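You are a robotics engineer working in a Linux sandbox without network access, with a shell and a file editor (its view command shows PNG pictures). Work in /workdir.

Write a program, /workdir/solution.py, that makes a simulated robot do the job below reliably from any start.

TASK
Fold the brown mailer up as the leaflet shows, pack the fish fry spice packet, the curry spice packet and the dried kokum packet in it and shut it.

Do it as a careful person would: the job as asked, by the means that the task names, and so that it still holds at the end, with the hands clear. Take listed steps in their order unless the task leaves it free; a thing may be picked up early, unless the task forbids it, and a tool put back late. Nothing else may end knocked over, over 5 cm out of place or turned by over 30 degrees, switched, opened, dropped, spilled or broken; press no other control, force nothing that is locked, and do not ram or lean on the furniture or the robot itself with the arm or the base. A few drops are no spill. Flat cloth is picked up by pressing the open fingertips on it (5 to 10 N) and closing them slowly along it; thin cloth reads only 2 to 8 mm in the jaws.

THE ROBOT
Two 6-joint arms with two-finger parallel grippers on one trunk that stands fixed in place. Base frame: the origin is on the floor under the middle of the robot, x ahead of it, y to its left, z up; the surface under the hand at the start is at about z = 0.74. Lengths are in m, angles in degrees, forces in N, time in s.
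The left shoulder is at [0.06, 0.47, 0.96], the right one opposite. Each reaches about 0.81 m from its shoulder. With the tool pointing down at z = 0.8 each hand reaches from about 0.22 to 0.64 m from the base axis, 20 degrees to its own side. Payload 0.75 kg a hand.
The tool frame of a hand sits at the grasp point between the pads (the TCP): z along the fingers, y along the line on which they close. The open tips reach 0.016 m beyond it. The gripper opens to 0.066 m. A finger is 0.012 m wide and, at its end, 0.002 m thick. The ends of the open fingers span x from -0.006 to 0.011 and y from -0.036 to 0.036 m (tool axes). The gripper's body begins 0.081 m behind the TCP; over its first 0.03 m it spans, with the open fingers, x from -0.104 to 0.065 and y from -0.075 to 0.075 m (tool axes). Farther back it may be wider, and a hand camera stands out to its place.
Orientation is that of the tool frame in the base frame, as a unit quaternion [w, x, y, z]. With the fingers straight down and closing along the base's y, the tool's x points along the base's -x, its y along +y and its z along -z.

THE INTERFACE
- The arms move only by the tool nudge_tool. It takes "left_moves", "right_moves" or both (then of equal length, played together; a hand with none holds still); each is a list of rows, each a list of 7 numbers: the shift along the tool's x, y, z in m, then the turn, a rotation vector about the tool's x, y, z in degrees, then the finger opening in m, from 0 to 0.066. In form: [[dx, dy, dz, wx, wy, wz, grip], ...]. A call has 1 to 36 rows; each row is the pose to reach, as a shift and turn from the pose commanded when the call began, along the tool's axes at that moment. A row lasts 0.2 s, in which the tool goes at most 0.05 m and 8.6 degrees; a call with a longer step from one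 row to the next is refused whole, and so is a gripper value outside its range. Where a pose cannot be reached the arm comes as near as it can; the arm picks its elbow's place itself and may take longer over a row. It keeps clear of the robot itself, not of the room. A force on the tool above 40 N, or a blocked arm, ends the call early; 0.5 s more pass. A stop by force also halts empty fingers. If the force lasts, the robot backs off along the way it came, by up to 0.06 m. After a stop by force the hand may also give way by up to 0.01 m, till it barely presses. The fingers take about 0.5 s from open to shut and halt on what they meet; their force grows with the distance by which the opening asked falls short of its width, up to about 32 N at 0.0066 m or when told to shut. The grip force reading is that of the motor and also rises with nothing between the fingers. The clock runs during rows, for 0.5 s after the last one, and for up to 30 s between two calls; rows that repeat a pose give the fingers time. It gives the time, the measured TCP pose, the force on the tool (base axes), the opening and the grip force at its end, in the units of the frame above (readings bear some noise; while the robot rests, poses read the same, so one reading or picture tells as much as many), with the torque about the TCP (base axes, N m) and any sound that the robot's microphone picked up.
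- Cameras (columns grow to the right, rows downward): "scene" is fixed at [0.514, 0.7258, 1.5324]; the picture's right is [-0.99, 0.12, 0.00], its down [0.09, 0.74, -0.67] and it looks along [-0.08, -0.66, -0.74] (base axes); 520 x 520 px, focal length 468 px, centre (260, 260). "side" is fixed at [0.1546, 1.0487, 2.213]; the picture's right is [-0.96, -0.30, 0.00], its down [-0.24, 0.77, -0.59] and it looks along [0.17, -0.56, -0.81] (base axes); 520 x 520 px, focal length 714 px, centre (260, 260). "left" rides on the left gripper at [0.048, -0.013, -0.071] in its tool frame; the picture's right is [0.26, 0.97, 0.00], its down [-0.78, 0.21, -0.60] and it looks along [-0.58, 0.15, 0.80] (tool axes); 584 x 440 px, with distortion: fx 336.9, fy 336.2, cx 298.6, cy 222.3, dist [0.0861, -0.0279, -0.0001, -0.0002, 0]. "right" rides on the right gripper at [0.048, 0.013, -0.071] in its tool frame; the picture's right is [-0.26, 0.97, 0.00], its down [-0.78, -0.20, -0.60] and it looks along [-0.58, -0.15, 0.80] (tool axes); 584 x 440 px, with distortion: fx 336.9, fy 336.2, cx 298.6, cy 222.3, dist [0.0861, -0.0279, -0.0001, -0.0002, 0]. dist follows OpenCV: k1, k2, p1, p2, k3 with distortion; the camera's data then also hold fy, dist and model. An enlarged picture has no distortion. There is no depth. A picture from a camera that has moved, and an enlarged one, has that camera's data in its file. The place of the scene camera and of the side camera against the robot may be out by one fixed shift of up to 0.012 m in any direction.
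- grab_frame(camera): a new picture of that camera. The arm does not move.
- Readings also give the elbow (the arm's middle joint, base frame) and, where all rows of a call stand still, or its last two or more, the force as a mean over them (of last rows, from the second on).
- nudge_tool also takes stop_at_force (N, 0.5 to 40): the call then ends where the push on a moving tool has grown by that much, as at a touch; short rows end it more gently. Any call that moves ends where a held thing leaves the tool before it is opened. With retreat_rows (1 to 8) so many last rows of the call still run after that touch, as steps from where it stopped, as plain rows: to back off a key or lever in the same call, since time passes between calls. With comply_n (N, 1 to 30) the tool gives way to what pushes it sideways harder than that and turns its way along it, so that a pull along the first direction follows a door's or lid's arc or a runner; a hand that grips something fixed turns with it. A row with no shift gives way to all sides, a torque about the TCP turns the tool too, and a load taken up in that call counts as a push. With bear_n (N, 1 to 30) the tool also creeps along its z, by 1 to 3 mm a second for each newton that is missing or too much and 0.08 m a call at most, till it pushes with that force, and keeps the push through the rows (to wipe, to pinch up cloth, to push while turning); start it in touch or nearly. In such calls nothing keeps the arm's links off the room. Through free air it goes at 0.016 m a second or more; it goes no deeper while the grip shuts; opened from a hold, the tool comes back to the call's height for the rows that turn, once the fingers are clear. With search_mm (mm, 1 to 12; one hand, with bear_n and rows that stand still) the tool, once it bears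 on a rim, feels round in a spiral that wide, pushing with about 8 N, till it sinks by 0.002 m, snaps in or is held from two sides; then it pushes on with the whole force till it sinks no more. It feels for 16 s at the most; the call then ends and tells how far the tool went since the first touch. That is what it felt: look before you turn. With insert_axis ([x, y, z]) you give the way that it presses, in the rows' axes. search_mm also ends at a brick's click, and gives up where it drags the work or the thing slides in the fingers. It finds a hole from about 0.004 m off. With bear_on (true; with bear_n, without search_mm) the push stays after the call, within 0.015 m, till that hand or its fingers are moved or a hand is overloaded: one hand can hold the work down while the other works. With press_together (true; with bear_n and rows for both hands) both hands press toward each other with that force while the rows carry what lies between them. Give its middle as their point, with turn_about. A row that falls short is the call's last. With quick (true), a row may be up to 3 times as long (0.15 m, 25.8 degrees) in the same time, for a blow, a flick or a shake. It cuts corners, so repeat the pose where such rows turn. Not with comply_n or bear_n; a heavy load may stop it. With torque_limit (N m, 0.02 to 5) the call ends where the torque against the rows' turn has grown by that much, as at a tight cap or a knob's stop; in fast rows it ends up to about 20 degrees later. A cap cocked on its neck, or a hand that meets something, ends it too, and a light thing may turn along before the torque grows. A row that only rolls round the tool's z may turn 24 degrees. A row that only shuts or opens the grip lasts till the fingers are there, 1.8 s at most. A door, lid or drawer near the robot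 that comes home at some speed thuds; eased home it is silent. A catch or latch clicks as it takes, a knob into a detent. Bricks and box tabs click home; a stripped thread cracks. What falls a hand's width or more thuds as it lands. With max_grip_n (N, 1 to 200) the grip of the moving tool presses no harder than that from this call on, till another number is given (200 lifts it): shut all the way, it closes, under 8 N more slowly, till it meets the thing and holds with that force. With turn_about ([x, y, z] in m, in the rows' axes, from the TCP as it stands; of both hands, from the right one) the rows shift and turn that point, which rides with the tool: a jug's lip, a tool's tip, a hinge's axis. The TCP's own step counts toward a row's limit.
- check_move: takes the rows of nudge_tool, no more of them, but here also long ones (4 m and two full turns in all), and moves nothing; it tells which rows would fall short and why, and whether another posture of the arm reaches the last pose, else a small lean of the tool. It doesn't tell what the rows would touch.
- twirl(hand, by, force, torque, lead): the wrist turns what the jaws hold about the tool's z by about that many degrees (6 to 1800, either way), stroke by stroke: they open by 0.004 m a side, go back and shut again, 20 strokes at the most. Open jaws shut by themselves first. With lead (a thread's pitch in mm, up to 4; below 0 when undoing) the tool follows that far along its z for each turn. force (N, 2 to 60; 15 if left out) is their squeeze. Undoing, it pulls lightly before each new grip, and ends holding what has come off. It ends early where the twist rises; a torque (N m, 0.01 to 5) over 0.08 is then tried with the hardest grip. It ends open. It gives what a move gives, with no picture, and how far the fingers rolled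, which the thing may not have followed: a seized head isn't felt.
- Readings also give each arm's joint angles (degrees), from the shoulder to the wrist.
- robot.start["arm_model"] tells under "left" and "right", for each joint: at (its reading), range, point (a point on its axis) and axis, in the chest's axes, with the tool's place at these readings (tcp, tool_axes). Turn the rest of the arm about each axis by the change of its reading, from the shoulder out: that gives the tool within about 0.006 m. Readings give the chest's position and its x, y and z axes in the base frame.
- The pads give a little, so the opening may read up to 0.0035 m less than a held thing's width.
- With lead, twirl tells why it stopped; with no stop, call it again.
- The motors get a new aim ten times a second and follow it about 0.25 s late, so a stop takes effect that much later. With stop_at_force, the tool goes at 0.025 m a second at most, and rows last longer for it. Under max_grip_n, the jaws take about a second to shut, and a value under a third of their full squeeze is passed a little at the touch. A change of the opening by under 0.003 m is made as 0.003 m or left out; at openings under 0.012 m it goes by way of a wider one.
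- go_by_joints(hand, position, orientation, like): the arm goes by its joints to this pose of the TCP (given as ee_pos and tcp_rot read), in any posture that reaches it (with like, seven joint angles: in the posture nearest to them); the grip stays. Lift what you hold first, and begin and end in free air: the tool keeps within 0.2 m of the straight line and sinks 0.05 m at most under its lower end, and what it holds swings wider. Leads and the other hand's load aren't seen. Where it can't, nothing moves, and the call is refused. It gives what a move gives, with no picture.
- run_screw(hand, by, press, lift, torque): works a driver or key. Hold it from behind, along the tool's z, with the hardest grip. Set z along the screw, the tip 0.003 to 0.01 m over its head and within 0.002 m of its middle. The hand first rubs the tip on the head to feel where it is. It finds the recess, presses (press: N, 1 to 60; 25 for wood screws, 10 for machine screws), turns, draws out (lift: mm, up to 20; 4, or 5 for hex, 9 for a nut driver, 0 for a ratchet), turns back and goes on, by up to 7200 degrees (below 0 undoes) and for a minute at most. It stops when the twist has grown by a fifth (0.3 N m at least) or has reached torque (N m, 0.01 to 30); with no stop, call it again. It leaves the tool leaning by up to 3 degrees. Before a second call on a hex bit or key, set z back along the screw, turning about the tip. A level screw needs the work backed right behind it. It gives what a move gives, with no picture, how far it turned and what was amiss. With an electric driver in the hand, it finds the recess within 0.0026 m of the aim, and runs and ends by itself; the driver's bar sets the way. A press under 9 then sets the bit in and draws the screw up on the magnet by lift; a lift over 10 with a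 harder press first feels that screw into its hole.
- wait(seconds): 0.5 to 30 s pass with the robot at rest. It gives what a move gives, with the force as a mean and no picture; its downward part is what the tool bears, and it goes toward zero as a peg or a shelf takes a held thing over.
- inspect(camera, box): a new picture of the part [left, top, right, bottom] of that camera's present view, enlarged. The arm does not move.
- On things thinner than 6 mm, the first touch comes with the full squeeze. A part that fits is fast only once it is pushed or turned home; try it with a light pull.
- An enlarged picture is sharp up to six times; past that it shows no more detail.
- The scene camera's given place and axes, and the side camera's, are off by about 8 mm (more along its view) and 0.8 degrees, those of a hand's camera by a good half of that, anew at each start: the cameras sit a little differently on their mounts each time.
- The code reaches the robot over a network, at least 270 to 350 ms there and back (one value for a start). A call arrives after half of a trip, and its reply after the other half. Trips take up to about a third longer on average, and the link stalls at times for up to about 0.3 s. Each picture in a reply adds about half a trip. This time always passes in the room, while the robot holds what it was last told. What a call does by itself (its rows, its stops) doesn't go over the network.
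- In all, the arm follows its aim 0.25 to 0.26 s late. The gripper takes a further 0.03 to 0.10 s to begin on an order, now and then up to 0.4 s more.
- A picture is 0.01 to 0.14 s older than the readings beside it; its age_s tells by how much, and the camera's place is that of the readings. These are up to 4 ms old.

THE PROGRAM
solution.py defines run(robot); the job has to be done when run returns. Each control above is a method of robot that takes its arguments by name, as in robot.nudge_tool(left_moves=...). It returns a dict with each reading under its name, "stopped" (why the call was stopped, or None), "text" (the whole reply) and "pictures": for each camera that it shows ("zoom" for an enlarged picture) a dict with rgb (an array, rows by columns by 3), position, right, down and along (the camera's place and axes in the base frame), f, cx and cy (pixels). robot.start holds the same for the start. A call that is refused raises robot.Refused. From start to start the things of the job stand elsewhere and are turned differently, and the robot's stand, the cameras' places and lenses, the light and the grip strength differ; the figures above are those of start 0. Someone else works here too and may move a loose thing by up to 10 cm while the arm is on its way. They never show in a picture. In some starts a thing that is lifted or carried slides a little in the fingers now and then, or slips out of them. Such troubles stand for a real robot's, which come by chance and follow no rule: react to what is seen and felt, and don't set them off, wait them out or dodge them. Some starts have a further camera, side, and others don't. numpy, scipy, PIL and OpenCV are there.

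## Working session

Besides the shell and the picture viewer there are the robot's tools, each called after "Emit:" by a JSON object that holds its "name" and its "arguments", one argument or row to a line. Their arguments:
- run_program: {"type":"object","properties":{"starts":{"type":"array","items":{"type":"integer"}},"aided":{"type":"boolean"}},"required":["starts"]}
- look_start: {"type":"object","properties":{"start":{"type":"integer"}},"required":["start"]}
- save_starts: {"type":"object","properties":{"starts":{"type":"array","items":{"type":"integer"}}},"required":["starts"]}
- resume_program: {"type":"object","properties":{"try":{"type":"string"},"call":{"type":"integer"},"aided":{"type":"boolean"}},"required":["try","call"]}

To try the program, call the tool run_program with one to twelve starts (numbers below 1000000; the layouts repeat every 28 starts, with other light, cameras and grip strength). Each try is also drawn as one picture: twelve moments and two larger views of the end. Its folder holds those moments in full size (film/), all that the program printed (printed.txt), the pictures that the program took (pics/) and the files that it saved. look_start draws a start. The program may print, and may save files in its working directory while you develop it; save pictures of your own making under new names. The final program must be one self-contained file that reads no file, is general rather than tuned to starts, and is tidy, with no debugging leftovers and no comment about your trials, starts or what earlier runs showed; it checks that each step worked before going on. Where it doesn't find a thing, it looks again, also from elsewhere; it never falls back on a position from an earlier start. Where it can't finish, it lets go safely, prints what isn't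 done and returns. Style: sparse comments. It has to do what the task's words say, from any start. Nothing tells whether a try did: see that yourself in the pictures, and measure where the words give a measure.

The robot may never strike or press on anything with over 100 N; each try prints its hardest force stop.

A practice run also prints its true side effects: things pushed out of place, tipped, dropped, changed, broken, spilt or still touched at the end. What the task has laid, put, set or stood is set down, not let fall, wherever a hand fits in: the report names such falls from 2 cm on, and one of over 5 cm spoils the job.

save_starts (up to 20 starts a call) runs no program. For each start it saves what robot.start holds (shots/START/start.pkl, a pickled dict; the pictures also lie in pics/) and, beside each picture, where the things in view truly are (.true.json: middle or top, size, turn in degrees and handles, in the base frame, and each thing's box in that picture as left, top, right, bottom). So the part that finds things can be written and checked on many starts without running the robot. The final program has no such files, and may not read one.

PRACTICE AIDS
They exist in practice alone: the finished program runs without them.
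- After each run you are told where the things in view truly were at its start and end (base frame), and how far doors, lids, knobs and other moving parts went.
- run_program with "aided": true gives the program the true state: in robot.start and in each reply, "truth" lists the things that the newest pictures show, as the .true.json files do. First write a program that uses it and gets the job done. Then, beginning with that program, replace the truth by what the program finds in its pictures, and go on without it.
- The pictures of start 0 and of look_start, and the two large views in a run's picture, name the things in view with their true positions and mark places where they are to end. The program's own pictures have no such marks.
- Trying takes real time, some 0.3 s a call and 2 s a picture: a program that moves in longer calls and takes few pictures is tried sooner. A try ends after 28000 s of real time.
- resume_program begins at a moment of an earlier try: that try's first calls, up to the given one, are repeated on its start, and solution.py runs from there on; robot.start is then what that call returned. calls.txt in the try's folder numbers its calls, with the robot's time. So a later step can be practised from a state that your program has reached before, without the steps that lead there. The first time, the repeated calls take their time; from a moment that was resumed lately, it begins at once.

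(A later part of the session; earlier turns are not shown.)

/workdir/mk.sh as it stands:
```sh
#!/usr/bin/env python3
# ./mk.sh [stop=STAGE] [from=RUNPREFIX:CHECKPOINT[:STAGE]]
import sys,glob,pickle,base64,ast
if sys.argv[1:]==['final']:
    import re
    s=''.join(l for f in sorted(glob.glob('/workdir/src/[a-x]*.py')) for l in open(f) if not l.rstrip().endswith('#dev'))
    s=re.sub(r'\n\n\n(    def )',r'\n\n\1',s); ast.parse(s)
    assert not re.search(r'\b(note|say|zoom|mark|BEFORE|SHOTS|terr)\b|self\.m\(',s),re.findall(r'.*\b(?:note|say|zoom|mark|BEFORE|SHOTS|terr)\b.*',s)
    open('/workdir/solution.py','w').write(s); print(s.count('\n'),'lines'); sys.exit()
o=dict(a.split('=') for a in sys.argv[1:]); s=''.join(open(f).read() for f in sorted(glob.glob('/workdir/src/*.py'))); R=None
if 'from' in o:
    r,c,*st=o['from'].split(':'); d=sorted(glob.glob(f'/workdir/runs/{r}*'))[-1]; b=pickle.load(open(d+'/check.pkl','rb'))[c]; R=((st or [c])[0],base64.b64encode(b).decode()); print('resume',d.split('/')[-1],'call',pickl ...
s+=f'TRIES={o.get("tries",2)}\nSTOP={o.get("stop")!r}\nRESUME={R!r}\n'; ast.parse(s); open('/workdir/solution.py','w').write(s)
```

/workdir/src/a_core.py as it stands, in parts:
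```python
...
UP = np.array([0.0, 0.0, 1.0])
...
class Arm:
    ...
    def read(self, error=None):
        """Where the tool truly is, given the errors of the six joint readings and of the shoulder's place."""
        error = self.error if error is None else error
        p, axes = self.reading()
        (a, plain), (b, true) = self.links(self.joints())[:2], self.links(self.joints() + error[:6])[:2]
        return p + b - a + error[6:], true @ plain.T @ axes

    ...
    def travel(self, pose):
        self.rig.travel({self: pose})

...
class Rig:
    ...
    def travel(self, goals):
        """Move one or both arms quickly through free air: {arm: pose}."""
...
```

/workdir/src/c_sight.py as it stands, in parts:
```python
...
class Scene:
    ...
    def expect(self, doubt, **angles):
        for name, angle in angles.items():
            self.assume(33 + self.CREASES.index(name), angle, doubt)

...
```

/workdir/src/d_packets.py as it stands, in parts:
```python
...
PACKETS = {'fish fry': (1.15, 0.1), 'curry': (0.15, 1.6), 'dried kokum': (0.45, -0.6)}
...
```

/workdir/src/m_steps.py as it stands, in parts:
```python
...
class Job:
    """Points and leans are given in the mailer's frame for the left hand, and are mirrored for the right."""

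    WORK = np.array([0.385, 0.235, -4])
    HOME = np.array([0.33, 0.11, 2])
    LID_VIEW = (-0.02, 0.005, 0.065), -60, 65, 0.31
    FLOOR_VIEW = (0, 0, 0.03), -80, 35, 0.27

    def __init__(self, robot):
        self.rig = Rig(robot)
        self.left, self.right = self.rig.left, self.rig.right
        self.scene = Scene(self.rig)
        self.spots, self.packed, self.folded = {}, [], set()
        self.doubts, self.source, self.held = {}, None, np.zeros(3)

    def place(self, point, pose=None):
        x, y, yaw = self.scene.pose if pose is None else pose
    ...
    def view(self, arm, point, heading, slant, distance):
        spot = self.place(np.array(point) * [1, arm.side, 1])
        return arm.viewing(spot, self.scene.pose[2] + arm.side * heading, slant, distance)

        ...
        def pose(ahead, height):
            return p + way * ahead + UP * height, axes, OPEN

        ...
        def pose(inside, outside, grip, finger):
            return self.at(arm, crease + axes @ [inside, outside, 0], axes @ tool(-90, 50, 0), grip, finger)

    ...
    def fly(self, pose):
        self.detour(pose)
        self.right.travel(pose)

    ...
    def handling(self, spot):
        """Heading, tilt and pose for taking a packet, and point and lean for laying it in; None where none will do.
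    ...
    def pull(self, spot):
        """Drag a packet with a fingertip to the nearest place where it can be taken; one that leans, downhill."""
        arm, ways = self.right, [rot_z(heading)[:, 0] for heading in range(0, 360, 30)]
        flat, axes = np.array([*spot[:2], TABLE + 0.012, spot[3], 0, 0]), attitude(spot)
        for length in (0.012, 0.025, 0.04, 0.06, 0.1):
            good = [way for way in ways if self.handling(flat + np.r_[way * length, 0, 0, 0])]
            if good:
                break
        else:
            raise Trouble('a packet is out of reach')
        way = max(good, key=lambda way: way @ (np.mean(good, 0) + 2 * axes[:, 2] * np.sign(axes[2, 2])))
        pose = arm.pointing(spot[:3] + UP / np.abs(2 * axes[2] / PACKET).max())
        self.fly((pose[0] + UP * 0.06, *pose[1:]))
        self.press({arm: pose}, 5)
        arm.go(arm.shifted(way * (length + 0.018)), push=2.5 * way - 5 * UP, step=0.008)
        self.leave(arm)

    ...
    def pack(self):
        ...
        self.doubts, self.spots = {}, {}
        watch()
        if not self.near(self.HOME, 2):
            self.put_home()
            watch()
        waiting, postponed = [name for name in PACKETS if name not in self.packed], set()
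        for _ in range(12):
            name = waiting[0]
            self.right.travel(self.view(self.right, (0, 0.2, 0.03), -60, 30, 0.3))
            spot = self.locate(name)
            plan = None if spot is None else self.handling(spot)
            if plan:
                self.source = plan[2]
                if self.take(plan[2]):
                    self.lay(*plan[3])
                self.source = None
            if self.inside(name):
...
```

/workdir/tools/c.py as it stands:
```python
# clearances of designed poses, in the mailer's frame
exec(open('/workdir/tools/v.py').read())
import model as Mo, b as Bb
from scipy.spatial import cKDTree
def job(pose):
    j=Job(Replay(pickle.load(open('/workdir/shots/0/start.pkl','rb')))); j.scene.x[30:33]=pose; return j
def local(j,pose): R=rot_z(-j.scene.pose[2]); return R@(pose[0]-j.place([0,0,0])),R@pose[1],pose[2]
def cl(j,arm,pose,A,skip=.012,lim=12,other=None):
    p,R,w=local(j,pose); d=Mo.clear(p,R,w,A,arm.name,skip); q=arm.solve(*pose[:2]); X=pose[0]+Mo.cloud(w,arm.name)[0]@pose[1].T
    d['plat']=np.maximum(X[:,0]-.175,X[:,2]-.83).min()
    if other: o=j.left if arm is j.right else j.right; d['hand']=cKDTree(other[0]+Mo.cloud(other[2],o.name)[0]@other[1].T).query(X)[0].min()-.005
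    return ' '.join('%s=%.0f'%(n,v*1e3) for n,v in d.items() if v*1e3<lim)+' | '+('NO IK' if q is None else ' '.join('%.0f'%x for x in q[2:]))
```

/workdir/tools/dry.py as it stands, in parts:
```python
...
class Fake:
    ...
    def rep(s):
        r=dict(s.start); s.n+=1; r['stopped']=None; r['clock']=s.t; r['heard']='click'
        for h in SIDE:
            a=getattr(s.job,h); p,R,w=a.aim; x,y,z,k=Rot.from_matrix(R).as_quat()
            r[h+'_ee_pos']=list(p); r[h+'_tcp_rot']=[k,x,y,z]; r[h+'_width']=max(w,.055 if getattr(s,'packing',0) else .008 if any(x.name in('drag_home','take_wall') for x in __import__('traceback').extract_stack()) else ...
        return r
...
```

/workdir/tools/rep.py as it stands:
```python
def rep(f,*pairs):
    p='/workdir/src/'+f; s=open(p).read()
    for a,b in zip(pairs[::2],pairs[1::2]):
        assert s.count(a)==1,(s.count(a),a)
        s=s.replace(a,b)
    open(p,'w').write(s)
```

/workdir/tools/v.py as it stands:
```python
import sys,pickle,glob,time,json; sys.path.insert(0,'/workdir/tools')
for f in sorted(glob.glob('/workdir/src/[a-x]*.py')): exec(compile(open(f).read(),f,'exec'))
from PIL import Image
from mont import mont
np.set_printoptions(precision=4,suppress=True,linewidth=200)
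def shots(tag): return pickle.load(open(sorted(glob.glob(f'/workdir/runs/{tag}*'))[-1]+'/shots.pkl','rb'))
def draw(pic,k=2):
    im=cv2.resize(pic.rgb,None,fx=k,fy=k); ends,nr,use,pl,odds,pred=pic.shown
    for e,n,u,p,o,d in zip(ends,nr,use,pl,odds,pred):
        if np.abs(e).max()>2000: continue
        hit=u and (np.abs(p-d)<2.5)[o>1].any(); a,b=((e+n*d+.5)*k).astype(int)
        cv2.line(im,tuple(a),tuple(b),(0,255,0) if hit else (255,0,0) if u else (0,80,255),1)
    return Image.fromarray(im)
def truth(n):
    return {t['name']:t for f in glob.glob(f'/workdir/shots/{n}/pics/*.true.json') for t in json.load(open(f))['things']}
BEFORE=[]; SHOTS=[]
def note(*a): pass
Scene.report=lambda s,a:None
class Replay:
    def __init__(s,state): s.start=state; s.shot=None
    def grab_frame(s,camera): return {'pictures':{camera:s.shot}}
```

```bash
cd /workdir; cat > /tmp/h.py <<'E'
exec(open('/workdir/tools/c.py').read())
A=dict(front=90,back=90,lid=-33,tuck=-2,lfe=90,lbe=90,lout=90,ltop=92,lin=88,rfe=90,rbe=90,rout=90,rtop=92,rin=88,rwing=-10,lwing=-3)
room=Job.room
for n in range(28):
    j=job((.33,.11,2)); j.scene.expect(1,**A); T=truth(n); o=[]
    for name in PACKETS:
        t=[v for k,v in T.items() if k.startswith(name)][0]; spot=np.array([*t['centre'],t['yaw'],0,0])
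        Job.room=lambda *a:1; old=j.handling(spot); Job.room=room; new=j.handling(spot); j.packed.append(name)
        f=lambda h:'None' if h is None else 'h%.0f t%.0f z%.0f r%.0f'%(h[0],h[1],h[3][0][2]*1e3,1e3*j.room(h[2],(h[2][0]-.05*h[2][1][:,2],*h[2][1:]),(h[2][0]+UP*.065,*h[2][1:])))
        if new is None or f(old)!=f(new) or float(f(new).split('r')[-1])<30: o.append('%s %s -> %s'%(name[:4],f(old),f(new)))
    if o: print(n,o)
E
python3 /tmp/h.py; python3 tools/dry.py 25 x x >/dev/null; grep -B3 -A2 detour /tmp/dry/log.txt | cut -c1-120
```

```text
1 ['fish h52 t5 z38 r28 -> h52 t5 z38 r28']
8 ['drie h12 t17 z42 r7 -> h12 t20 z50 r19']
23 ['drie h185 t17 z42 r0 -> h5 t17 z42 r13']
25 ['fish None -> None']
## glance  fish 1.00 ? curr 1.00 ? drie 1.00 ?
203 459s r [ 559 -211  857] [0 0 0] F [0 0 1] w66.0  arm_model: {'left': {'at': [54.16, 26.92, 0.0, 63.05, 0.22, 90.97, 
## glance  fish 1.00 ? curr 1.00 ? drie 1.00 ?
## detour 0.03 0.00801078022198327 0.035577092464828014
204 462s r [298  16 955] [0 0 0] F [0 0 1] w66.0  arm_model: {'left': {'at': [54.16, 26.92, 0.0, 63.05, 0.22, 90.97, 53.
205 463s r [298  16 925] [0 0 0] F [0 0 1] w66.0  arm_model: {'left': {'at': [54.16, 26.92, 0.0, 63.05, 0.22, 90.97, 53.
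--
232 517s r [ 271 -166  959] [0 0 0] F [0 0 1] w66.0  arm_model: {'left': {'at': [54.16, 26.92, 0.0, 63.05, 0.22, 90.97, 
233 519s r [ 559 -211  857] [0 0 0] F [0 0 1] w66.0  arm_model: {'left': {'at': [54.16, 26.92, 0.0, 63.05, 0.22, 90.97, 
## glance  fish 1.00 ?
## detour 0.03 0.008010780221983253 0.03557709246482802
234 522s r [298  16 955] [0 0 0] F [0 0 1] w66.0  arm_model: {'left': {'at': [54.16, 26.92, 0.0, 63.05, 0.22, 90.97, 53.
235 524s r [298  16 925] [0 0 0] F [0 0 1] w66.0  arm_model: {'left': {'at': [54.16, 26.92, 0.0, 63.05, 0.22, 90.97, 53.
## inside fish fry 0.0 ? 
## detour PULL [  0.651  -0.174   0.752 126.      0.      0.   ]
## detour 0.03 0.0 0.012050422387416895
236 528s r [ 645 -177  865] [0 0 0] F [0 0 1] w5.5  arm_model: {'left': {'at': [54.16, 26.92, 0.0, 63.05, 0.22, 90.97, 5
237 530s r [ 645 -177  835] [0 0 0] F [0 0 1] w5.5  arm_model: {'left': {'at': [54.16, 26.92, 0.0, 63.05, 0.22, 90.97, 5Traceback (most recent call last):
  File "/workdir/tools/dry.py", line 74, in <module>
    for n in (range(28) if sys.argv[1]=='all' else map(int,sys.argv[1:])):
              ^^^^^^^^^^^^^^^^^^^^^^^^^^^^^^^^^^^^^^^^^^^^^^^^^^^^^^^^^^
ValueError: invalid literal for int() with base 10: 'x'
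```

```bash
cd /workdir; python3 - <<'E'
exec(open('/workdir/tools/rep.py').read())
rep('m_steps.py',"    FLOOR_VIEW = (0, 0, 0.03), -80, 35, 0.27\n","    FLOOR_VIEW = (0, 0, 0.03), -80, 35, 0.27\n    SIDE_VIEW = (0, 0.2, 0.03), -60, 30, 0.3\n",
"self.right.travel(self.view(self.right, (0, 0.2, 0.03), -60, 30, 0.3))","self.right.travel(self.view(self.right, *self.SIDE_VIEW))",
"        self.fly((pose[0] + UP * 0.06, *pose[1:]))\n","        arm.travel(self.view(arm, *self.SIDE_VIEW))\n        self.fly((pose[0] + UP * 0.06, *pose[1:]))\n")
E
./mk.sh tries=4; python3 tools/dry.py all
```

```text
0 292 calls 655 s  24x LEAN right 3.5 -4.0 [0.35 0.01 0.82] {('front_wall', 1138, 'l', 'hands'): -3, ('right_latch', 1413, 'r', 'hands'): -1}
25 ['detour 0.03 0.00801078022198327 0.0355770924648280', 'detour 0.03 0.008010780221983253 0.035577092464828', 'detour PULL [  0.651  -0.174   0.752 126.      0. ']
```

Emit:
{"name": "run_program", "arguments": {
  "starts": [107,108,114,8,25,23,119,120,121,122,123,124],
  "aided": true
}}

```text
start 107: the program ran to its end; ended at 712 s after 371 calls; force stops 0; side effects: none; picture: runs/091_start107/film.png
truly, at the start (base frame, m): brown mailer middle [0.397, 0.313, 0.741], turned -111.0 degrees; fish fry spice packet middle [0.327, -0.259, 0.752], turned 6.0 degrees; brown mailer inside top [0.4, 0.312, 0.743], turned -111.0 degrees; curry spice packet middle [0.322, -0.164, 0.752], turned -1.0 degrees; dried kokum packet middle [0.317, -0.069, 0.752], turned 5.0 degrees; brown mailer back wall middle [0.479, 0.282, 0.741], turned to -0.0 degrees (shut 90.0, open 0.0); brown mailer right outer wall middle [0.347, 0.183, 0.741], turned to -0.0 degrees (shut 90.0, open 0.0); brown mailer front wall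 middle [0.315, 0.345, 0.741], turned to -0.0 degrees (shut 90.0, open 0.0); brown mailer right back ear middle [0.434, 0.168, 0.741], turned to 0.0 degrees (shut 90.0, open 0.0); brown mailer right front ear middle [0.272, 0.23, 0.741], turned to -0.0 degrees (shut 90.0, open 0.0); brown mailer right wall top middle [0.332, 0.145, 0.741], turned to 0.0 degrees (shut 90.0, open 0.0); brown mailer lid middle [0.56, 0.251, 0.741], turned to -0.0 degrees (shut 90.0, open 0.0); narrow parcel tray middle [0.322, -0.164, 0.745], turned 3.0 degrees; brown mailer right inner wall middle [0.319, 0.109, 0.741], turned to 0.0 degrees (shut 90.0, open 0.0); brown mailer right lid wing middle [0.516, 0.141, 0.741], turned to 0.0 degrees (shut 90.0, open 0.0); brown mailer left back ear middle [0.521, 0.397, 0.741], turned to 0.0 degrees (shut 90.0, open 0.0)
truly, at the end (base frame, m): brown mailer middle [0.316, 0.114, 0.741], turned -89.0 degrees; fish fry spice packet middle [0.312, 0.119, 0.751], turned 91.0 degrees; curry spice packet middle [0.316, 0.112, 0.767], turned -89.0 degrees; dried kokum packet middle [0.315, 0.116, 0.783], turned 91.0 degrees; brown mailer left wall top middle [0.315, 0.215, 0.814], turned to 92.0 degrees (shut 90.0, open 0.0); narrow parcel tray middle [0.323, -0.173, 0.745], turned 1.0 degrees; brown mailer left outer wall middle [0.315, 0.218, 0.778], turned to 89.6 degrees (shut 90.0, open 0.0); brown mailer left lid wing middle [0.317, 0.205, 0.786], turned to 92.9 degrees (shut 90.0, open 0.0); brown mailer left front ear middle [0.286, 0.214, 0.777], turned to 89.5 degrees (shut 90.0, open 0.0); brown mailer left inner wall middle [0.315, 0.211, 0.779], turned to 87.4 degrees (shut 90.0, open 0.0); brown mailer left back ear middle [0.343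, 0.215, 0.776], turned to 89.5 degrees (shut 90.0, open 0.0); brown mailer right wall top middle [0.318, 0.014, 0.814], turned to 93.2 degrees (shut 90.0, open 0.0); brown mailer right outer wall middle [0.318, 0.011, 0.778], turned to 89.6 degrees (shut 90.0, open 0.0); brown mailer right inner wall middle [0.318, 0.018, 0.779], turned to 86.2 degrees (shut 90.0, open 0.0); brown mailer right lid wing middle [0.32, 0.024, 0.786], turned to 93.2 degrees (shut 90.0, open 0.0); brown mailer right back ear middle [0.346, 0.015, 0.776], turned to 89.5 degrees (shut 90.0, open 0.0)
truly, parts that move: brown mailer back wall turns from 90 (shut) to 0 (open) degrees: -0 at the start, -0 to 151.2 on the way, 91 at the end; brown mailer right outer wall turns from 90 (shut) to 0 (open) degrees: -0 at the start, -0 to 90.3 on the way, 89.6 at the end; brown mailer front wall turns from 90 (shut) to 0 (open) degrees: -0 at the start, -0 to 137.4 on the way, 89.3 at the end; brown mailer right back ear turns from 90 (shut) to 0 (open) degrees: 0 at the start, -38.3 to 172 on the way, 89.5 at the end; brown mailer right front ear turns from 90 (shut) to 0 (open) degrees: -0 at the start, -12.2 to 172 on the way, 89.5 at the end; brown mailer right wall top turns from 90 (shut) to 0 (open) degrees: 0 at the start, -0.2 to 98.9 on the way, 93.2 at the end; brown mailer lid turns from 90 (shut) to 0 (open) degrees: -0 at the start, -60.7 to 91.5 on the way, 91.4 at the end; brown mailer right inner wall turns from 90 (shut) to 0 (open) degrees: 0 at the start, -0.2 to 111.5 on the way, 86.2 at the end

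start 108: the program ran to its end; ended at 739 s after 385 calls; force stops 0; side effects: none; picture: runs/091_start108/film.png
truly, at the start (base frame, m): brown mailer middle [0.358, 0.204, 0.741], turned -54.0 degrees; fish fry spice packet middle [0.406, -0.256, 0.752], turned -100.0 degrees; brown mailer inside top [0.361, 0.206, 0.743], turned -54.0 degrees; curry spice packet middle [0.498, -0.277, 0.752], turned -107.0 degrees; dried kokum packet middle [0.591, -0.298, 0.752], turned -101.0 degrees; narrow parcel tray middle [0.498, -0.277, 0.745], turned -103.0 degrees; brown mailer front wall middle [0.287, 0.153, 0.741], turned to -0.0 degrees (shut 90.0, open 0.0); brown mailer right front ear middle [0.36, 0.054, 0.741], turned to -0.0 degrees (shut 90.0, open 0.0); brown mailer right outer wall middle [0.44, 0.091, 0.741], turned to -0.0 degrees (shut 90.0, open 0.0); brown mailer right wall top middle [0.463, 0.058, 0.741], turned to 0.0 degrees (shut 90.0, open 0.0); brown mailer back wall middle [0.429, 0.256, 0.741], turned to -0.0 degrees (shut 90.0, open 0.0); brown mailer left front ear middle [0.216, 0.253, 0.741], turned to -0.0 degrees (shut 90.0, open 0.0); brown mailer right back ear middle [0.5, 0.155, 0.741], turned to 0.0 degrees (shut 90.0, open 0.0); brown mailer right inner wall middle [0.486, 0.027, 0.741], turned to 0.0 degrees (shut 90.0, open 0.0); brown mailer left outer wall middle [0.276, 0.318, 0.741], turned to -0.0 degrees (shut 90.0, open 0.0); brown mailer left back ear middle [0.356, 0.354, 0.741], turned to 0.0 degrees (shut 90.0, open 0.0)
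truly, at the end (base frame, m): brown mailer middle [0.318, 0.12, 0.741], turned -87.0 degrees; fish fry spice packet middle [0.318, 0.122, 0.751], turned -86.0 degrees; brown mailer inside top [0.322, 0.12, 0.743], turned -87.0 degrees; curry spice packet middle [0.317, 0.119, 0.767], turned -86.0 degrees; dried kokum packet middle [0.315, 0.121, 0.783], turned -87.0 degrees; brown mailer left wall top middle [0.313, 0.22, 0.814], turned to 91.1 degrees (shut 90.0, open 0.0); brown mailer left outer wall middle [0.313, 0.223, 0.778], turned to 89.6 degrees (shut 90.0, open 0.0); brown mailer left lid wing middle [0.316, 0.21, 0.786], turned to 93.2 degrees (shut 90.0, open 0.0); brown mailer left front ear middle [0.284, 0.218, 0.777], turned to 89.5 degrees (shut 90.0, open 0.0); brown mailer left inner wall middle [0.314, 0.216, 0.779], turned to 88.3 degrees (shut 90.0, open 0.0); brown mailer left back ear middle [0.341, 0.221, 0.776], turned to 89.5 degrees (shut 90.0, open 0.0); brown mailer right wall top middle [0.323, 0.02, 0.814], turned to 93.5 degrees (shut 90.0, open 0.0); brown mailer right outer wall middle [0.323, 0.016, 0.778], turned to 89.6 degrees (shut 90.0, open 0.0); brown mailer lid middle [0.318, 0.12, 0.812], turned to 91.4 degrees (shut 90.0, open 0.0); brown mailer right front ear middle [0.294, 0.018, 0.777], turned to 89.5 degrees (shut 90.0, open 0.0); narrow parcel tray middle [0.498, -0.277, 0.745], turned -103.0 degrees
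truly, parts that move: brown mailer front wall turns from 90 (shut) to 0 (open) degrees: -0 at the start, -0 to 134 on the way, 89.3 at the end; brown mailer right front ear turns from 90 (shut) to 0 (open) degrees: -0 at the start, -21 to 172 on the way, 89.5 at the end; brown mailer right outer wall turns from 90 (shut) to 0 (open) degrees: -0 at the start, -0 to 90.3 on the way, 89.6 at the end; brown mailer right wall top turns from 90 (shut) to 0 (open) degrees: 0 at the start, -0.2 to 99 on the way, 93.5 at the end; brown mailer back wall turns from 90 (shut) to 0 (open) degrees: -0 at the start, -0 to 148.8 on the way, 91 at the end; brown mailer left front ear turns from 90 (shut) to 0 (open) degrees: -0 at the start, -0.1 to 172 on the way, 89.5 at the end; brown mailer right back ear turns from 90 (shut) to 0 (open) degrees: 0 at the start, -34.5 to 172 on the way, 89.5 at the end; brown mailer right inner wall turns from 90 (shut) to 0 (open) degrees: 0 at the start, 0 to 110.7 on the way, 86 at the end

start 114: the program ran to its end; ended at 687 s after 353 calls; force stops 0; side effects: none; picture: runs/091_start114/film.png
truly, at the start (base frame, m): brown mailer middle [0.364, 0.18, 0.741], turned -88.0 degrees; fish fry spice packet middle [0.482, -0.341, 0.752], turned 43.0 degrees; brown mailer inside top [0.368, 0.18, 0.743], turned -88.0 degrees; curry spice packet middle [0.42, -0.269, 0.752], turned 36.0 degrees; dried kokum packet middle [0.359, -0.197, 0.752], turned 42.0 degrees; narrow parcel tray middle [0.42, -0.269, 0.745], turned 40.0 degrees; brown mailer front wall middle [0.277, 0.178, 0.741], turned to -0.0 degrees (shut 90.0, open 0.0); brown mailer right front ear middle [0.281, 0.055, 0.741], turned to -0.0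 degrees (shut 90.0, open 0.0); brown mailer right outer wall middle [0.368, 0.04, 0.741], turned to -0.0 degrees (shut 90.0, open 0.0); brown mailer right wall top middle [0.37, 0.001, 0.741], turned to 0.0 degrees (shut 90.0, open 0.0); brown mailer back wall middle [0.452, 0.183, 0.741], turned to -0.0 degrees (shut 90.0, open 0.0); brown mailer right back ear middle [0.454, 0.06, 0.741], turned to 0.0 degrees (shut 90.0, open 0.0); brown mailer right inner wall middle [0.371, -0.038, 0.741], turned to 0.0 degrees (shut 90.0, open 0.0); brown mailer left front ear middle [0.274, 0.3, 0.741], turned to -0.0 degrees (shut 90.0, open 0.0); brown mailer left outer wall middle [0.36, 0.32, 0.741], turned to -0.0 degrees (shut 90.0, open 0.0); brown mailer left back ear middle [0.447, 0.306, 0.741], turned to 0.0 degrees (shut 90.0, open 0.0)
truly, at the end (base frame, m): brown mailer middle [0.317, 0.113, 0.741], turned -87.0 degrees; fish fry spice packet middle [0.317, 0.119, 0.751], turned 94.0 degrees; brown mailer inside top [0.321, 0.113, 0.743], turned -87.0 degrees; curry spice packet middle [0.317, 0.114, 0.767], turned 95.0 degrees; dried kokum packet middle [0.316, 0.116, 0.783], turned 94.0 degrees; brown mailer left wall top middle [0.311, 0.213, 0.814], turned to 91.0 degrees (shut 90.0, open 0.0); brown mailer left outer wall middle [0.311, 0.216, 0.778], turned to 89.6 degrees (shut 90.0, open 0.0); brown mailer left lid wing middle [0.314, 0.203, 0.786], turned to 94.3 degrees (shut 90.0, open 0.0); brown mailer left front ear middle [0.282, 0.211, 0.777], turned to 89.5 degrees (shut 90.0, open 0.0); brown mailer left inner wall middle [0.312, 0.209, 0.779], turned to 88.4 degrees (shut 90.0, open 0.0); brown mailer left back ear middle [0.339, 0.214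, 0.776], turned to 89.5 degrees (shut 90.0, open 0.0); narrow parcel tray middle [0.42, -0.269, 0.745], turned 40.0 degrees; brown mailer right wall top middle [0.322, 0.013, 0.814], turned to 94.3 degrees (shut 90.0, open 0.0); brown mailer right outer wall middle [0.322, 0.009, 0.778], turned to 89.7 degrees (shut 90.0, open 0.0); brown mailer right front ear middle [0.293, 0.011, 0.777], turned to 89.5 degrees (shut 90.0, open 0.0); brown mailer right inner wall middle [0.322, 0.017, 0.778], turned to 85.1 degrees (shut 90.0, open 0.0)
truly, parts that move: brown mailer front wall turns from 90 (shut) to 0 (open) degrees: -0 at the start, -0 to 138.5 on the way, 89.3 at the end; brown mailer right front ear turns from 90 (shut) to 0 (open) degrees: -0 at the start, -8.1 to 172 on the way, 89.5 at the end; brown mailer right outer wall turns from 90 (shut) to 0 (open) degrees: -0 at the start, -0 to 90.4 on the way, 89.7 at the end; brown mailer right wall top turns from 90 (shut) to 0 (open) degrees: 0 at the start, -0.1 to 99 on the way, 94.3 at the end; brown mailer back wall turns from 90 (shut) to 0 (open) degrees: -0 at the start, -0 to 150.9 on the way, 91 at the end; brown mailer right back ear turns from 90 (shut) to 0 (open) degrees: 0 at the start, -37.7 to 172 on the way, 89.5 at the end; brown mailer right inner wall turns from 90 (shut) to 0 (open) degrees: 0 at the start, 0 to 110.8 on the way, 85.1 at the end; brown mailer left front ear turns from 90 (shut) to 0 (open) degrees: -0 at the start, -8.4 to 172 on the way, 89.5 at the end

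start 8: the program ran to its end; ended at 719 s after 363 calls; force stops 0; side effects: none; picture: runs/091_start8/film.png
truly, at the start (base frame, m): brown mailer middle [0.391, 0.277, 0.741], turned -99.0 degrees; fish fry spice packet middle [0.44, -0.265, 0.752], turned 13.0 degrees; brown mailer inside top [0.395, 0.276, 0.743], turned -99.0 degrees; curry spice packet middle [0.424, -0.172, 0.752], turned 6.0 degrees; dried kokum packet middle [0.407, -0.078, 0.752], turned 12.0 degrees; narrow parcel tray middle [0.424, -0.172, 0.745], turned 10.0 degrees; brown mailer right outer wall middle [0.37, 0.138, 0.741], turned to -0.0 degrees (shut 90.0, open 0.0); brown mailer right front ear middle [0.287, 0.168, 0.741], turned to -0.0 degrees (shut 90.0, open 0.0); brown mailer right inner wall middle [0.359, 0.061, 0.741], turned to 0.0 degrees (shut 90.0, open 0.0); brown mailer right wall top middle [0.364, 0.099, 0.741], turned to 0.0 degrees (shut 90.0, open 0.0); brown mailer right back ear middle [0.459, 0.142, 0.741], turned to 0.0 degrees (shut 90.0, open 0.0); brown mailer front wall middle [0.305, 0.29, 0.741], turned to -0.0 degrees (shut 90.0, open 0.0); brown mailer back wall middle [0.479, 0.264, 0.741], turned to -0.0 degrees (shut 90.0, open 0.0); brown mailer right lid wing middle [0.545, 0.133, 0.741], turned to 0.0 degrees (shut 90.0, open 0.0); brown mailer lid middle [0.564, 0.251, 0.741], turned to -0.0 degrees (shut 90.0, open 0.0); brown mailer left front ear middle [0.324, 0.411, 0.741], turned to -0.0 degrees (shut 90.0, open 0.0)
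truly, at the end (base frame, m): brown mailer middle [0.317, 0.112, 0.741], turned -88.0 degrees; fish fry spice packet middle [0.317, 0.118, 0.751], turned 93.0 degrees; brown mailer inside top [0.321, 0.112, 0.743], turned -88.0 degrees; curry spice packet middle [0.317, 0.111, 0.767], turned 92.0 degrees; dried kokum packet middle [0.316, 0.116, 0.783], turned 92.0 degrees; brown mailer left wall top middle [0.315, 0.212, 0.814], turned to 91.7 degrees (shut 90.0, open 0.0); brown mailer left outer wall middle [0.315, 0.215, 0.778], turned to 89.6 degrees (shut 90.0, open 0.0); brown mailer left front ear middle [0.286, 0.211, 0.777], turned to 89.5 degrees (shut 90.0, open 0.0); brown mailer left lid wing middle [0.317, 0.203, 0.786], turned to 93.2 degrees (shut 90.0, open 0.0); brown mailer left inner wall middle [0.315, 0.208, 0.779], turned to 87.8 degrees (shut 90.0, open 0.0); brown mailer left back ear middle [0.343, 0.213, 0.776], turned to 89.5 degrees (shut 90.0, open 0.0); narrow parcel tray middle [0.424, -0.178, 0.745], turned 10.0 degrees; brown mailer right wall top middle [0.32, 0.012, 0.814], turned to 93.8 degrees (shut 90.0, open 0.0); brown mailer right outer wall middle [0.32, 0.008, 0.778], turned to 89.6 degrees (shut 90.0, open 0.0); brown mailer right front ear middle [0.291, 0.011, 0.777], turned to 89.5 degrees (shut 90.0, open 0.0); brown mailer right inner wall middle [0.32, 0.016, 0.778], turned to 85.6 degrees (shut 90.0, open 0.0)
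truly, parts that move: brown mailer right outer wall turns from 90 (shut) to 0 (open) degrees: -0 at the start, -0 to 90.3 on the way, 89.6 at the end; brown mailer right front ear turns from 90 (shut) to 0 (open) degrees: -0 at the start, -7.6 to 172 on the way, 89.5 at the end; brown mailer right inner wall turns from 90 (shut) to 0 (open) degrees: 0 at the start, 0 to 109.9 on the way, 85.6 at the end; brown mailer right wall top turns from 90 (shut) to 0 (open) degrees: 0 at the start, -0.1 to 99 on the way, 93.8 at the end; brown mailer right back ear turns from 90 (shut) to 0 (open) degrees: 0 at the start, -37.7 to 172 on the way, 89.6 at the end; brown mailer front wall turns from 90 (shut) to 0 (open) degrees: -0 at the start, -0 to 138.2 on the way, 89.3 at the end; brown mailer back wall turns from 90 (shut) to 0 (open) degrees: -0 at the start, -0 to 150.5 on the way, 91 at the end; brown mailer right lid wing turns from 90 (shut) to 0 (open) degrees: 0 at the start, -22.3 to 172 on the way, 93.9 at the end

start 25: the program ran to its end; ended at 722 s after 370 calls; force stops 0; side effects: none; picture: runs/091_start25/film.png
truly, at the start (base frame, m): brown mailer middle [0.376, 0.14, 0.741], turned -62.0 degrees; fish fry spice packet middle [0.651, -0.174, 0.752], turned 126.0 degrees; brown mailer inside top [0.379, 0.142, 0.743], turned -62.0 degrees; curry spice packet middle [0.571, -0.226, 0.752], turned 119.0 degrees; dried kokum packet middle [0.492, -0.278, 0.752], turned 125.0 degrees; brown mailer front wall middle [0.298, 0.099, 0.741], turned to -0.0 degrees (shut 90.0, open 0.0); brown mailer right front ear middle [0.357, -0.009, 0.741], turned to -0.0 degrees (shut 90.0, open 0.0); brown mailer right outer wall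 middle [0.442, 0.017, 0.741], turned to -0.0 degrees (shut 90.0, open 0.0); brown mailer right wall top middle [0.46, -0.019, 0.741], turned to 0.0 degrees (shut 90.0, open 0.0); brown mailer back wall middle [0.453, 0.182, 0.741], turned to -0.0 degrees (shut 90.0, open 0.0); brown mailer right back ear middle [0.51, 0.072, 0.741], turned to 0.0 degrees (shut 90.0, open 0.0); brown mailer left front ear middle [0.242, 0.208, 0.741], turned to -0.0 degrees (shut 90.0, open 0.0); brown mailer right inner wall middle [0.479, -0.053, 0.741], turned to 0.0 degrees (shut 90.0, open 0.0); brown mailer left outer wall middle [0.31, 0.264, 0.741], turned to -0.0 degrees (shut 90.0, open 0.0); brown mailer left back ear middle [0.394, 0.289, 0.741], turned to 0.0 degrees (shut 90.0, open 0.0); brown mailer left wall top middle [0.291, 0.299, 0.741], turned to 0.0 degrees (shut 90.0, open 0.0)
truly, at the end (base frame, m): brown mailer middle [0.321, 0.111, 0.741], turned -87.0 degrees; fish fry spice packet middle [0.322, 0.106, 0.783], turned 93.0 degrees; brown mailer inside top [0.325, 0.111, 0.743], turned -87.0 degrees; curry spice packet middle [0.321, 0.112, 0.751], turned 95.0 degrees; dried kokum packet middle [0.323, 0.103, 0.767], turned 92.0 degrees; brown mailer left wall top middle [0.317, 0.211, 0.814], turned to 92.7 degrees (shut 90.0, open 0.0); brown mailer left outer wall middle [0.316, 0.215, 0.778], turned to 89.6 degrees (shut 90.0, open 0.0); brown mailer left lid wing middle [0.319, 0.201, 0.786], turned to 94.0 degrees (shut 90.0, open 0.0); brown mailer left front ear middle [0.288, 0.21, 0.777], turned to 89.5 degrees (shut 90.0, open 0.0); brown mailer left inner wall middle [0.317, 0.208, 0.779], turned to 86.8 degrees (shut 90.0, open 0.0); brown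 mailer left back ear middle [0.345, 0.213, 0.776], turned to 89.5 degrees (shut 90.0, open 0.0); brown mailer right wall top middle [0.326, 0.011, 0.814], turned to 93.8 degrees (shut 90.0, open 0.0); brown mailer right outer wall middle [0.326, 0.008, 0.778], turned to 89.6 degrees (shut 90.0, open 0.0); brown mailer right front ear middle [0.297, 0.01, 0.777], turned to 89.5 degrees (shut 90.0, open 0.0); brown mailer lid middle [0.321, 0.111, 0.812], turned to 91.4 degrees (shut 90.0, open 0.0); brown mailer right inner wall middle [0.326, 0.015, 0.778], turned to 85.7 degrees (shut 90.0, open 0.0)
truly, parts that move: brown mailer front wall turns from 90 (shut) to 0 (open) degrees: -0 at the start, -0 to 139.3 on the way, 89.3 at the end; brown mailer right front ear turns from 90 (shut) to 0 (open) degrees: -0 at the start, -8.7 to 172 on the way, 89.5 at the end; brown mailer right outer wall turns from 90 (shut) to 0 (open) degrees: -0 at the start, -0 to 90.3 on the way, 89.6 at the end; brown mailer right wall top turns from 90 (shut) to 0 (open) degrees: 0 at the start, -0.4 to 99 on the way, 93.8 at the end; brown mailer back wall turns from 90 (shut) to 0 (open) degrees: -0 at the start, -0 to 150.9 on the way, 91 at the end; brown mailer right back ear turns from 90 (shut) to 0 (open) degrees: 0 at the start, -37.7 to 172 on the way, 89.5 at the end; brown mailer left front ear turns from 90 (shut) to 0 (open) degrees: -0 at the start, -10.5 to 172 on the way, 89.5 at the end; brown mailer right inner wall turns from 90 (shut) to 0 (open) degrees: 0 at the start, 0 to 111.2 on the way, 85.7 at the end

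start 23: the program ran to its end; ended at 712 s after 376 calls; force stops 0; side effects: none; picture: runs/091_start23/film.png
truly, at the start (base frame, m): brown mailer middle [0.397, 0.313, 0.741], turned -111.0 degrees; fish fry spice packet middle [0.327, -0.259, 0.752], turned 6.0 degrees; brown mailer inside top [0.4, 0.312, 0.743], turned -111.0 degrees; curry spice packet middle [0.322, -0.164, 0.752], turned -1.0 degrees; dried kokum packet middle [0.317, -0.069, 0.752], turned 5.0 degrees; narrow parcel tray middle [0.322, -0.164, 0.745], turned 3.0 degrees; brown mailer right front ear middle [0.272, 0.23, 0.741], turned to -0.0 degrees (shut 90.0, open 0.0); brown mailer right outer wall middle [0.347, 0.183, 0.741], turned to -0.0 degrees (shut 90.0, open 0.0); brown mailer right inner wall middle [0.319, 0.109, 0.741], turned to 0.0 degrees (shut 90.0, open 0.0); brown mailer front wall middle [0.315, 0.345, 0.741], turned to -0.0 degrees (shut 90.0, open 0.0); brown mailer right wall top middle [0.332, 0.145, 0.741], turned to 0.0 degrees (shut 90.0, open 0.0); brown mailer right back ear middle [0.434, 0.168, 0.741], turned to 0.0 degrees (shut 90.0, open 0.0); brown mailer back wall middle [0.479, 0.282, 0.741], turned to -0.0 degrees (shut 90.0, open 0.0); brown mailer left front ear middle [0.359, 0.459, 0.741], turned to -0.0 degrees (shut 90.0, open 0.0); brown mailer right lid wing middle [0.516, 0.141, 0.741], turned to 0.0 degrees (shut 90.0, open 0.0); brown mailer left outer wall middle [0.446, 0.444, 0.741], turned to -0.0 degrees (shut 90.0, open 0.0)
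truly, at the end (base frame, m): brown mailer middle [0.316, 0.117, 0.741], turned -89.0 degrees; fish fry spice packet middle [0.313, 0.119, 0.751], turned 90.0 degrees; brown mailer inside top [0.32, 0.118, 0.743], turned -89.0 degrees; curry spice packet middle [0.316, 0.115, 0.767], turned -88.0 degrees; dried kokum packet middle [0.314, 0.12, 0.783], turned 91.0 degrees; brown mailer left wall top middle [0.314, 0.218, 0.814], turned to 90.7 degrees (shut 90.0, open 0.0); narrow parcel tray middle [0.322, -0.175, 0.745], turned 1.0 degrees; brown mailer left outer wall middle [0.314, 0.221, 0.778], turned to 89.6 degrees (shut 90.0, open 0.0); brown mailer left lid wing middle [0.316, 0.208, 0.786], turned to 93.6 degrees (shut 90.0, open 0.0); brown mailer left front ear middle [0.285, 0.217, 0.777], turned to 89.5 degrees (shut 90.0, open 0.0); brown mailer left inner wall middle [0.314, 0.214, 0.779], turned to 88.7 degrees (shut 90.0, open 0.0); brown mailer left back ear middle [0.342, 0.218, 0.776], turned to 89.5 degrees (shut 90.0, open 0.0); brown mailer right wall top middle [0.318, 0.017, 0.814], turned to 93.8 degrees (shut 90.0, open 0.0); brown mailer right outer wall middle [0.318, 0.014, 0.778], turned to 89.6 degrees (shut 90.0, open 0.0); brown mailer right front ear middle [0.288, 0.017, 0.777], turned to 89.5 degrees (shut 90.0, open 0.0); brown mailer lid middle [0.316, 0.117, 0.812], turned to 91.4 degrees (shut 90.0, open 0.0)
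truly, parts that move: brown mailer right front ear turns from 90 (shut) to 0 (open) degrees: -0 at the start, -11.4 to 172 on the way, 89.5 at the end; brown mailer right outer wall turns from 90 (shut) to 0 (open) degrees: -0 at the start, -0 to 90.3 on the way, 89.6 at the end; brown mailer right inner wall turns from 90 (shut) to 0 (open) degrees: 0 at the start, 0 to 109.6 on the way, 85.4 at the end; brown mailer front wall turns from 90 (shut) to 0 (open) degrees: -0 at the start, -0 to 137.9 on the way, 89.3 at the end; brown mailer right wall top turns from 90 (shut) to 0 (open) degrees: 0 at the start, -0.2 to 98.9 on the way, 93.8 at the end; brown mailer right back ear turns from 90 (shut) to 0 (open) degrees: 0 at the start, -39.3 to 172 on the way, 89.5 at the end; brown mailer back wall turns from 90 (shut) to 0 (open) degrees: -0 at the start, -0 to 150.6 on the way, 91 at the end; brown mailer left front ear turns from 90 (shut) to 0 (open) degrees: -0 at the start, -6.6 to 172 on the way, 89.5 at the end

start 119: the program ran to its end; ended at 704 s after 356 calls; force stops 0; side effects: none; picture: runs/091_start119/film.png
truly, at the start (base frame, m): brown mailer middle [0.33, 0.129, 0.741], turned -64.0 degrees; fish fry spice packet middle [0.418, -0.326, 0.752], turned -93.0 degrees; brown mailer inside top [0.334, 0.131, 0.743], turned -64.0 degrees; curry spice packet middle [0.512, -0.336, 0.752], turned -100.0 degrees; dried kokum packet middle [0.606, -0.346, 0.752], turned -94.0 degrees; brown mailer right outer wall middle [0.392, 0.003, 0.741], turned to -0.0 degrees (shut 90.0, open 0.0); brown mailer right front ear middle [0.306, -0.019, 0.741], turned to -0.0 degrees (shut 90.0, open 0.0); brown mailer front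 wall middle [0.251, 0.09, 0.741], turned to -0.0 degrees (shut 90.0, open 0.0); brown mailer right wall top middle [0.409, -0.033, 0.741], turned to 0.0 degrees (shut 90.0, open 0.0); brown mailer right back ear middle [0.462, 0.056, 0.741], turned to 0.0 degrees (shut 90.0, open 0.0); brown mailer back wall middle [0.41, 0.167, 0.741], turned to -0.0 degrees (shut 90.0, open 0.0); narrow parcel tray middle [0.512, -0.336, 0.745], turned -96.0 degrees; brown mailer right inner wall middle [0.426, -0.068, 0.741], turned to 0.0 degrees (shut 90.0, open 0.0); brown mailer right lid wing middle [0.538, 0.098, 0.741], turned to 0.0 degrees (shut 90.0, open 0.0); brown mailer left front ear middle [0.199, 0.201, 0.741], turned to -0.0 degrees (shut 90.0, open 0.0); brown mailer lid middle [0.487, 0.205, 0.741], turned to -0.0 degrees (shut 90.0, open 0.0)
truly, at the end (base frame, m): brown mailer middle [0.321, 0.112, 0.741], turned -89.0 degrees; fish fry spice packet middle [0.319, 0.117, 0.751], turned -88.0 degrees; brown mailer inside top [0.325, 0.112, 0.743], turned -89.0 degrees; curry spice packet middle [0.321, 0.112, 0.767], turned -88.0 degrees; dried kokum packet middle [0.323, 0.112, 0.783], turned -88.0 degrees; brown mailer left wall top middle [0.319, 0.213, 0.814], turned to 91.9 degrees (shut 90.0, open 0.0); brown mailer left outer wall middle [0.319, 0.216, 0.778], turned to 89.6 degrees (shut 90.0, open 0.0); brown mailer left front ear middle [0.29, 0.212, 0.777], turned to 89.5 degrees (shut 90.0, open 0.0); brown mailer left lid wing middle [0.321, 0.203, 0.786], turned to 93.0 degrees (shut 90.0, open 0.0); brown mailer left inner wall middle [0.319, 0.209, 0.779], turned to 87.5 degrees (shut 90.0, open 0.0); brown mailer left back ear middle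 [0.347, 0.213, 0.776], turned to 89.5 degrees (shut 90.0, open 0.0); brown mailer right wall top middle [0.322, 0.012, 0.814], turned to 92.6 degrees (shut 90.0, open 0.0); brown mailer right outer wall middle [0.322, 0.009, 0.778], turned to 89.6 degrees (shut 90.0, open 0.0); brown mailer right front ear middle [0.293, 0.012, 0.777], turned to 89.5 degrees (shut 90.0, open 0.0); brown mailer right inner wall middle [0.322, 0.016, 0.779], turned to 86.9 degrees (shut 90.0, open 0.0); brown mailer right lid wing middle [0.325, 0.023, 0.786], turned to 94.9 degrees (shut 90.0, open 0.0)
truly, parts that move: brown mailer right outer wall turns from 90 (shut) to 0 (open) degrees: -0 at the start, -0 to 90.4 on the way, 89.6 at the end; brown mailer right front ear turns from 90 (shut) to 0 (open) degrees: -0 at the start, -15 to 172 on the way, 89.5 at the end; brown mailer front wall turns from 90 (shut) to 0 (open) degrees: -0 at the start, -0 to 134.5 on the way, 89.3 at the end; brown mailer right wall top turns from 90 (shut) to 0 (open) degrees: 0 at the start, -0.1 to 99 on the way, 92.6 at the end; brown mailer right back ear turns from 90 (shut) to 0 (open) degrees: 0 at the start, -43 to 172 on the way, 89.5 at the end; brown mailer back wall turns from 90 (shut) to 0 (open) degrees: -0 at the start, -0 to 150.9 on the way, 91 at the end; brown mailer right inner wall turns from 90 (shut) to 0 (open) degrees: 0 at the start, 0 to 110.9 on the way, 86.9 at the end; brown mailer right lid wing turns from 90 (shut) to 0 (open) degrees: 0 at the start, -18.7 to 172 on the way, 94.9 at the end

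start 120: the program ran to its end; ended at 716 s after 366 calls; force stops 0; side effects: none; picture: runs/091_start120/film.png
truly, at the start (base frame, m): brown mailer middle [0.392, 0.277, 0.741], turned -99.0 degrees; fish fry spice packet middle [0.44, -0.265, 0.752], turned 13.0 degrees; brown mailer inside top [0.396, 0.276, 0.743], turned -99.0 degrees; curry spice packet middle [0.424, -0.172, 0.752], turned 6.0 degrees; dried kokum packet middle [0.407, -0.078, 0.752], turned 12.0 degrees; brown mailer back wall middle [0.479, 0.263, 0.741], turned to -0.0 degrees (shut 90.0, open 0.0); narrow parcel tray middle [0.424, -0.172, 0.745], turned 10.0 degrees; brown mailer left back ear middle [0.496, 0.385, 0.741], turned to 0.0 degrees (shut 90.0, open 0.0); brown mailer left outer wall middle [0.413, 0.415, 0.741], turned to -0.0 degrees (shut 90.0, open 0.0); brown mailer front wall middle [0.305, 0.29, 0.741], turned to -0.0 degrees (shut 90.0, open 0.0); brown mailer lid middle [0.564, 0.25, 0.741], turned to -0.0 degrees (shut 90.0, open 0.0); brown mailer left wall top middle [0.419, 0.454, 0.741], turned to 0.0 degrees (shut 90.0, open 0.0); brown mailer left front ear middle [0.325, 0.411, 0.741], turned to -0.0 degrees (shut 90.0, open 0.0); brown mailer left lid wing middle [0.581, 0.368, 0.741], turned to 0.0 degrees (shut 90.0, open 0.0); brown mailer right back ear middle [0.459, 0.142, 0.741], turned to 0.0 degrees (shut 90.0, open 0.0); brown mailer right outer wall middle [0.37, 0.138, 0.741], turned to -0.0 degrees (shut 90.0, open 0.0)
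truly, at the end (base frame, m): brown mailer middle [0.315, 0.116, 0.741], turned -86.0 degrees; fish fry spice packet middle [0.314, 0.123, 0.751], turned 95.0 degrees; brown mailer inside top [0.319, 0.117, 0.743], turned -86.0 degrees; curry spice packet middle [0.315, 0.115, 0.767], turned 93.0 degrees; dried kokum packet middle [0.312, 0.119, 0.783], turned 93.0 degrees; brown mailer left wall top middle [0.309, 0.216, 0.814], turned to 92.3 degrees (shut 90.0, open 0.0); brown mailer left outer wall middle [0.308, 0.22, 0.778], turned to 89.6 degrees (shut 90.0, open 0.0); brown mailer left lid wing middle [0.312, 0.207, 0.786], turned to 93.9 degrees (shut 90.0, open 0.0); brown mailer left front ear middle [0.28, 0.215, 0.777], turned to 89.5 degrees (shut 90.0, open 0.0); brown mailer left inner wall middle [0.309, 0.213, 0.779], turned to 87.2 degrees (shut 90.0, open 0.0); brown mailer left back ear middle [0.337, 0.218, 0.776], turned to 89.5 degrees (shut 90.0, open 0.0); narrow parcel tray middle [0.423, -0.172, 0.745], turned 10.0 degrees; brown mailer right wall top middle [0.321, 0.016, 0.814], turned to 94.0 degrees (shut 90.0, open 0.0); brown mailer right outer wall middle [0.321, 0.013, 0.778], turned to 89.6 degrees (shut 90.0, open 0.0); brown mailer right front ear middle [0.292, 0.015, 0.777], turned to 89.5 degrees (shut 90.0, open 0.0); brown mailer right inner wall middle [0.321, 0.02, 0.778], turned to 85.4 degrees (shut 90.0, open 0.0)
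truly, parts that move: brown mailer back wall turns from 90 (shut) to 0 (open) degrees: -0 at the start, -0 to 150.5 on the way, 91 at the end; brown mailer left back ear turns from 90 (shut) to 0 (open) degrees: 0 at the start, -37.5 to 172 on the way, 89.5 at the end; brown mailer left outer wall turns from 90 (shut) to 0 (open) degrees: -0 at the start, -0 to 90.4 on the way, 89.6 at the end; brown mailer front wall turns from 90 (shut) to 0 (open) degrees: -0 at the start, -0 to 131 on the way, 89.3 at the end; brown mailer lid turns from 90 (shut) to 0 (open) degrees: -0 at the start, -61.8 to 91.5 on the way, 91.4 at the end; brown mailer left wall top turns from 90 (shut) to 0 (open) degrees: 0 at the start, -0.4 to 95.2 on the way, 92.3 at the end; brown mailer left front ear turns from 90 (shut) to 0 (open) degrees: -0 at the start, -0 to 172 on the way, 89.5 at the end; brown mailer left lid wing turns from 90 (shut) to 0 (open) degrees: 0 at the start, -19.7 to 172 on the way, 93.9 at the end

start 121: the program ran to its end; ended at 746 s after 374 calls; force stops 0; side effects: none; picture: runs/091_start121/film.png
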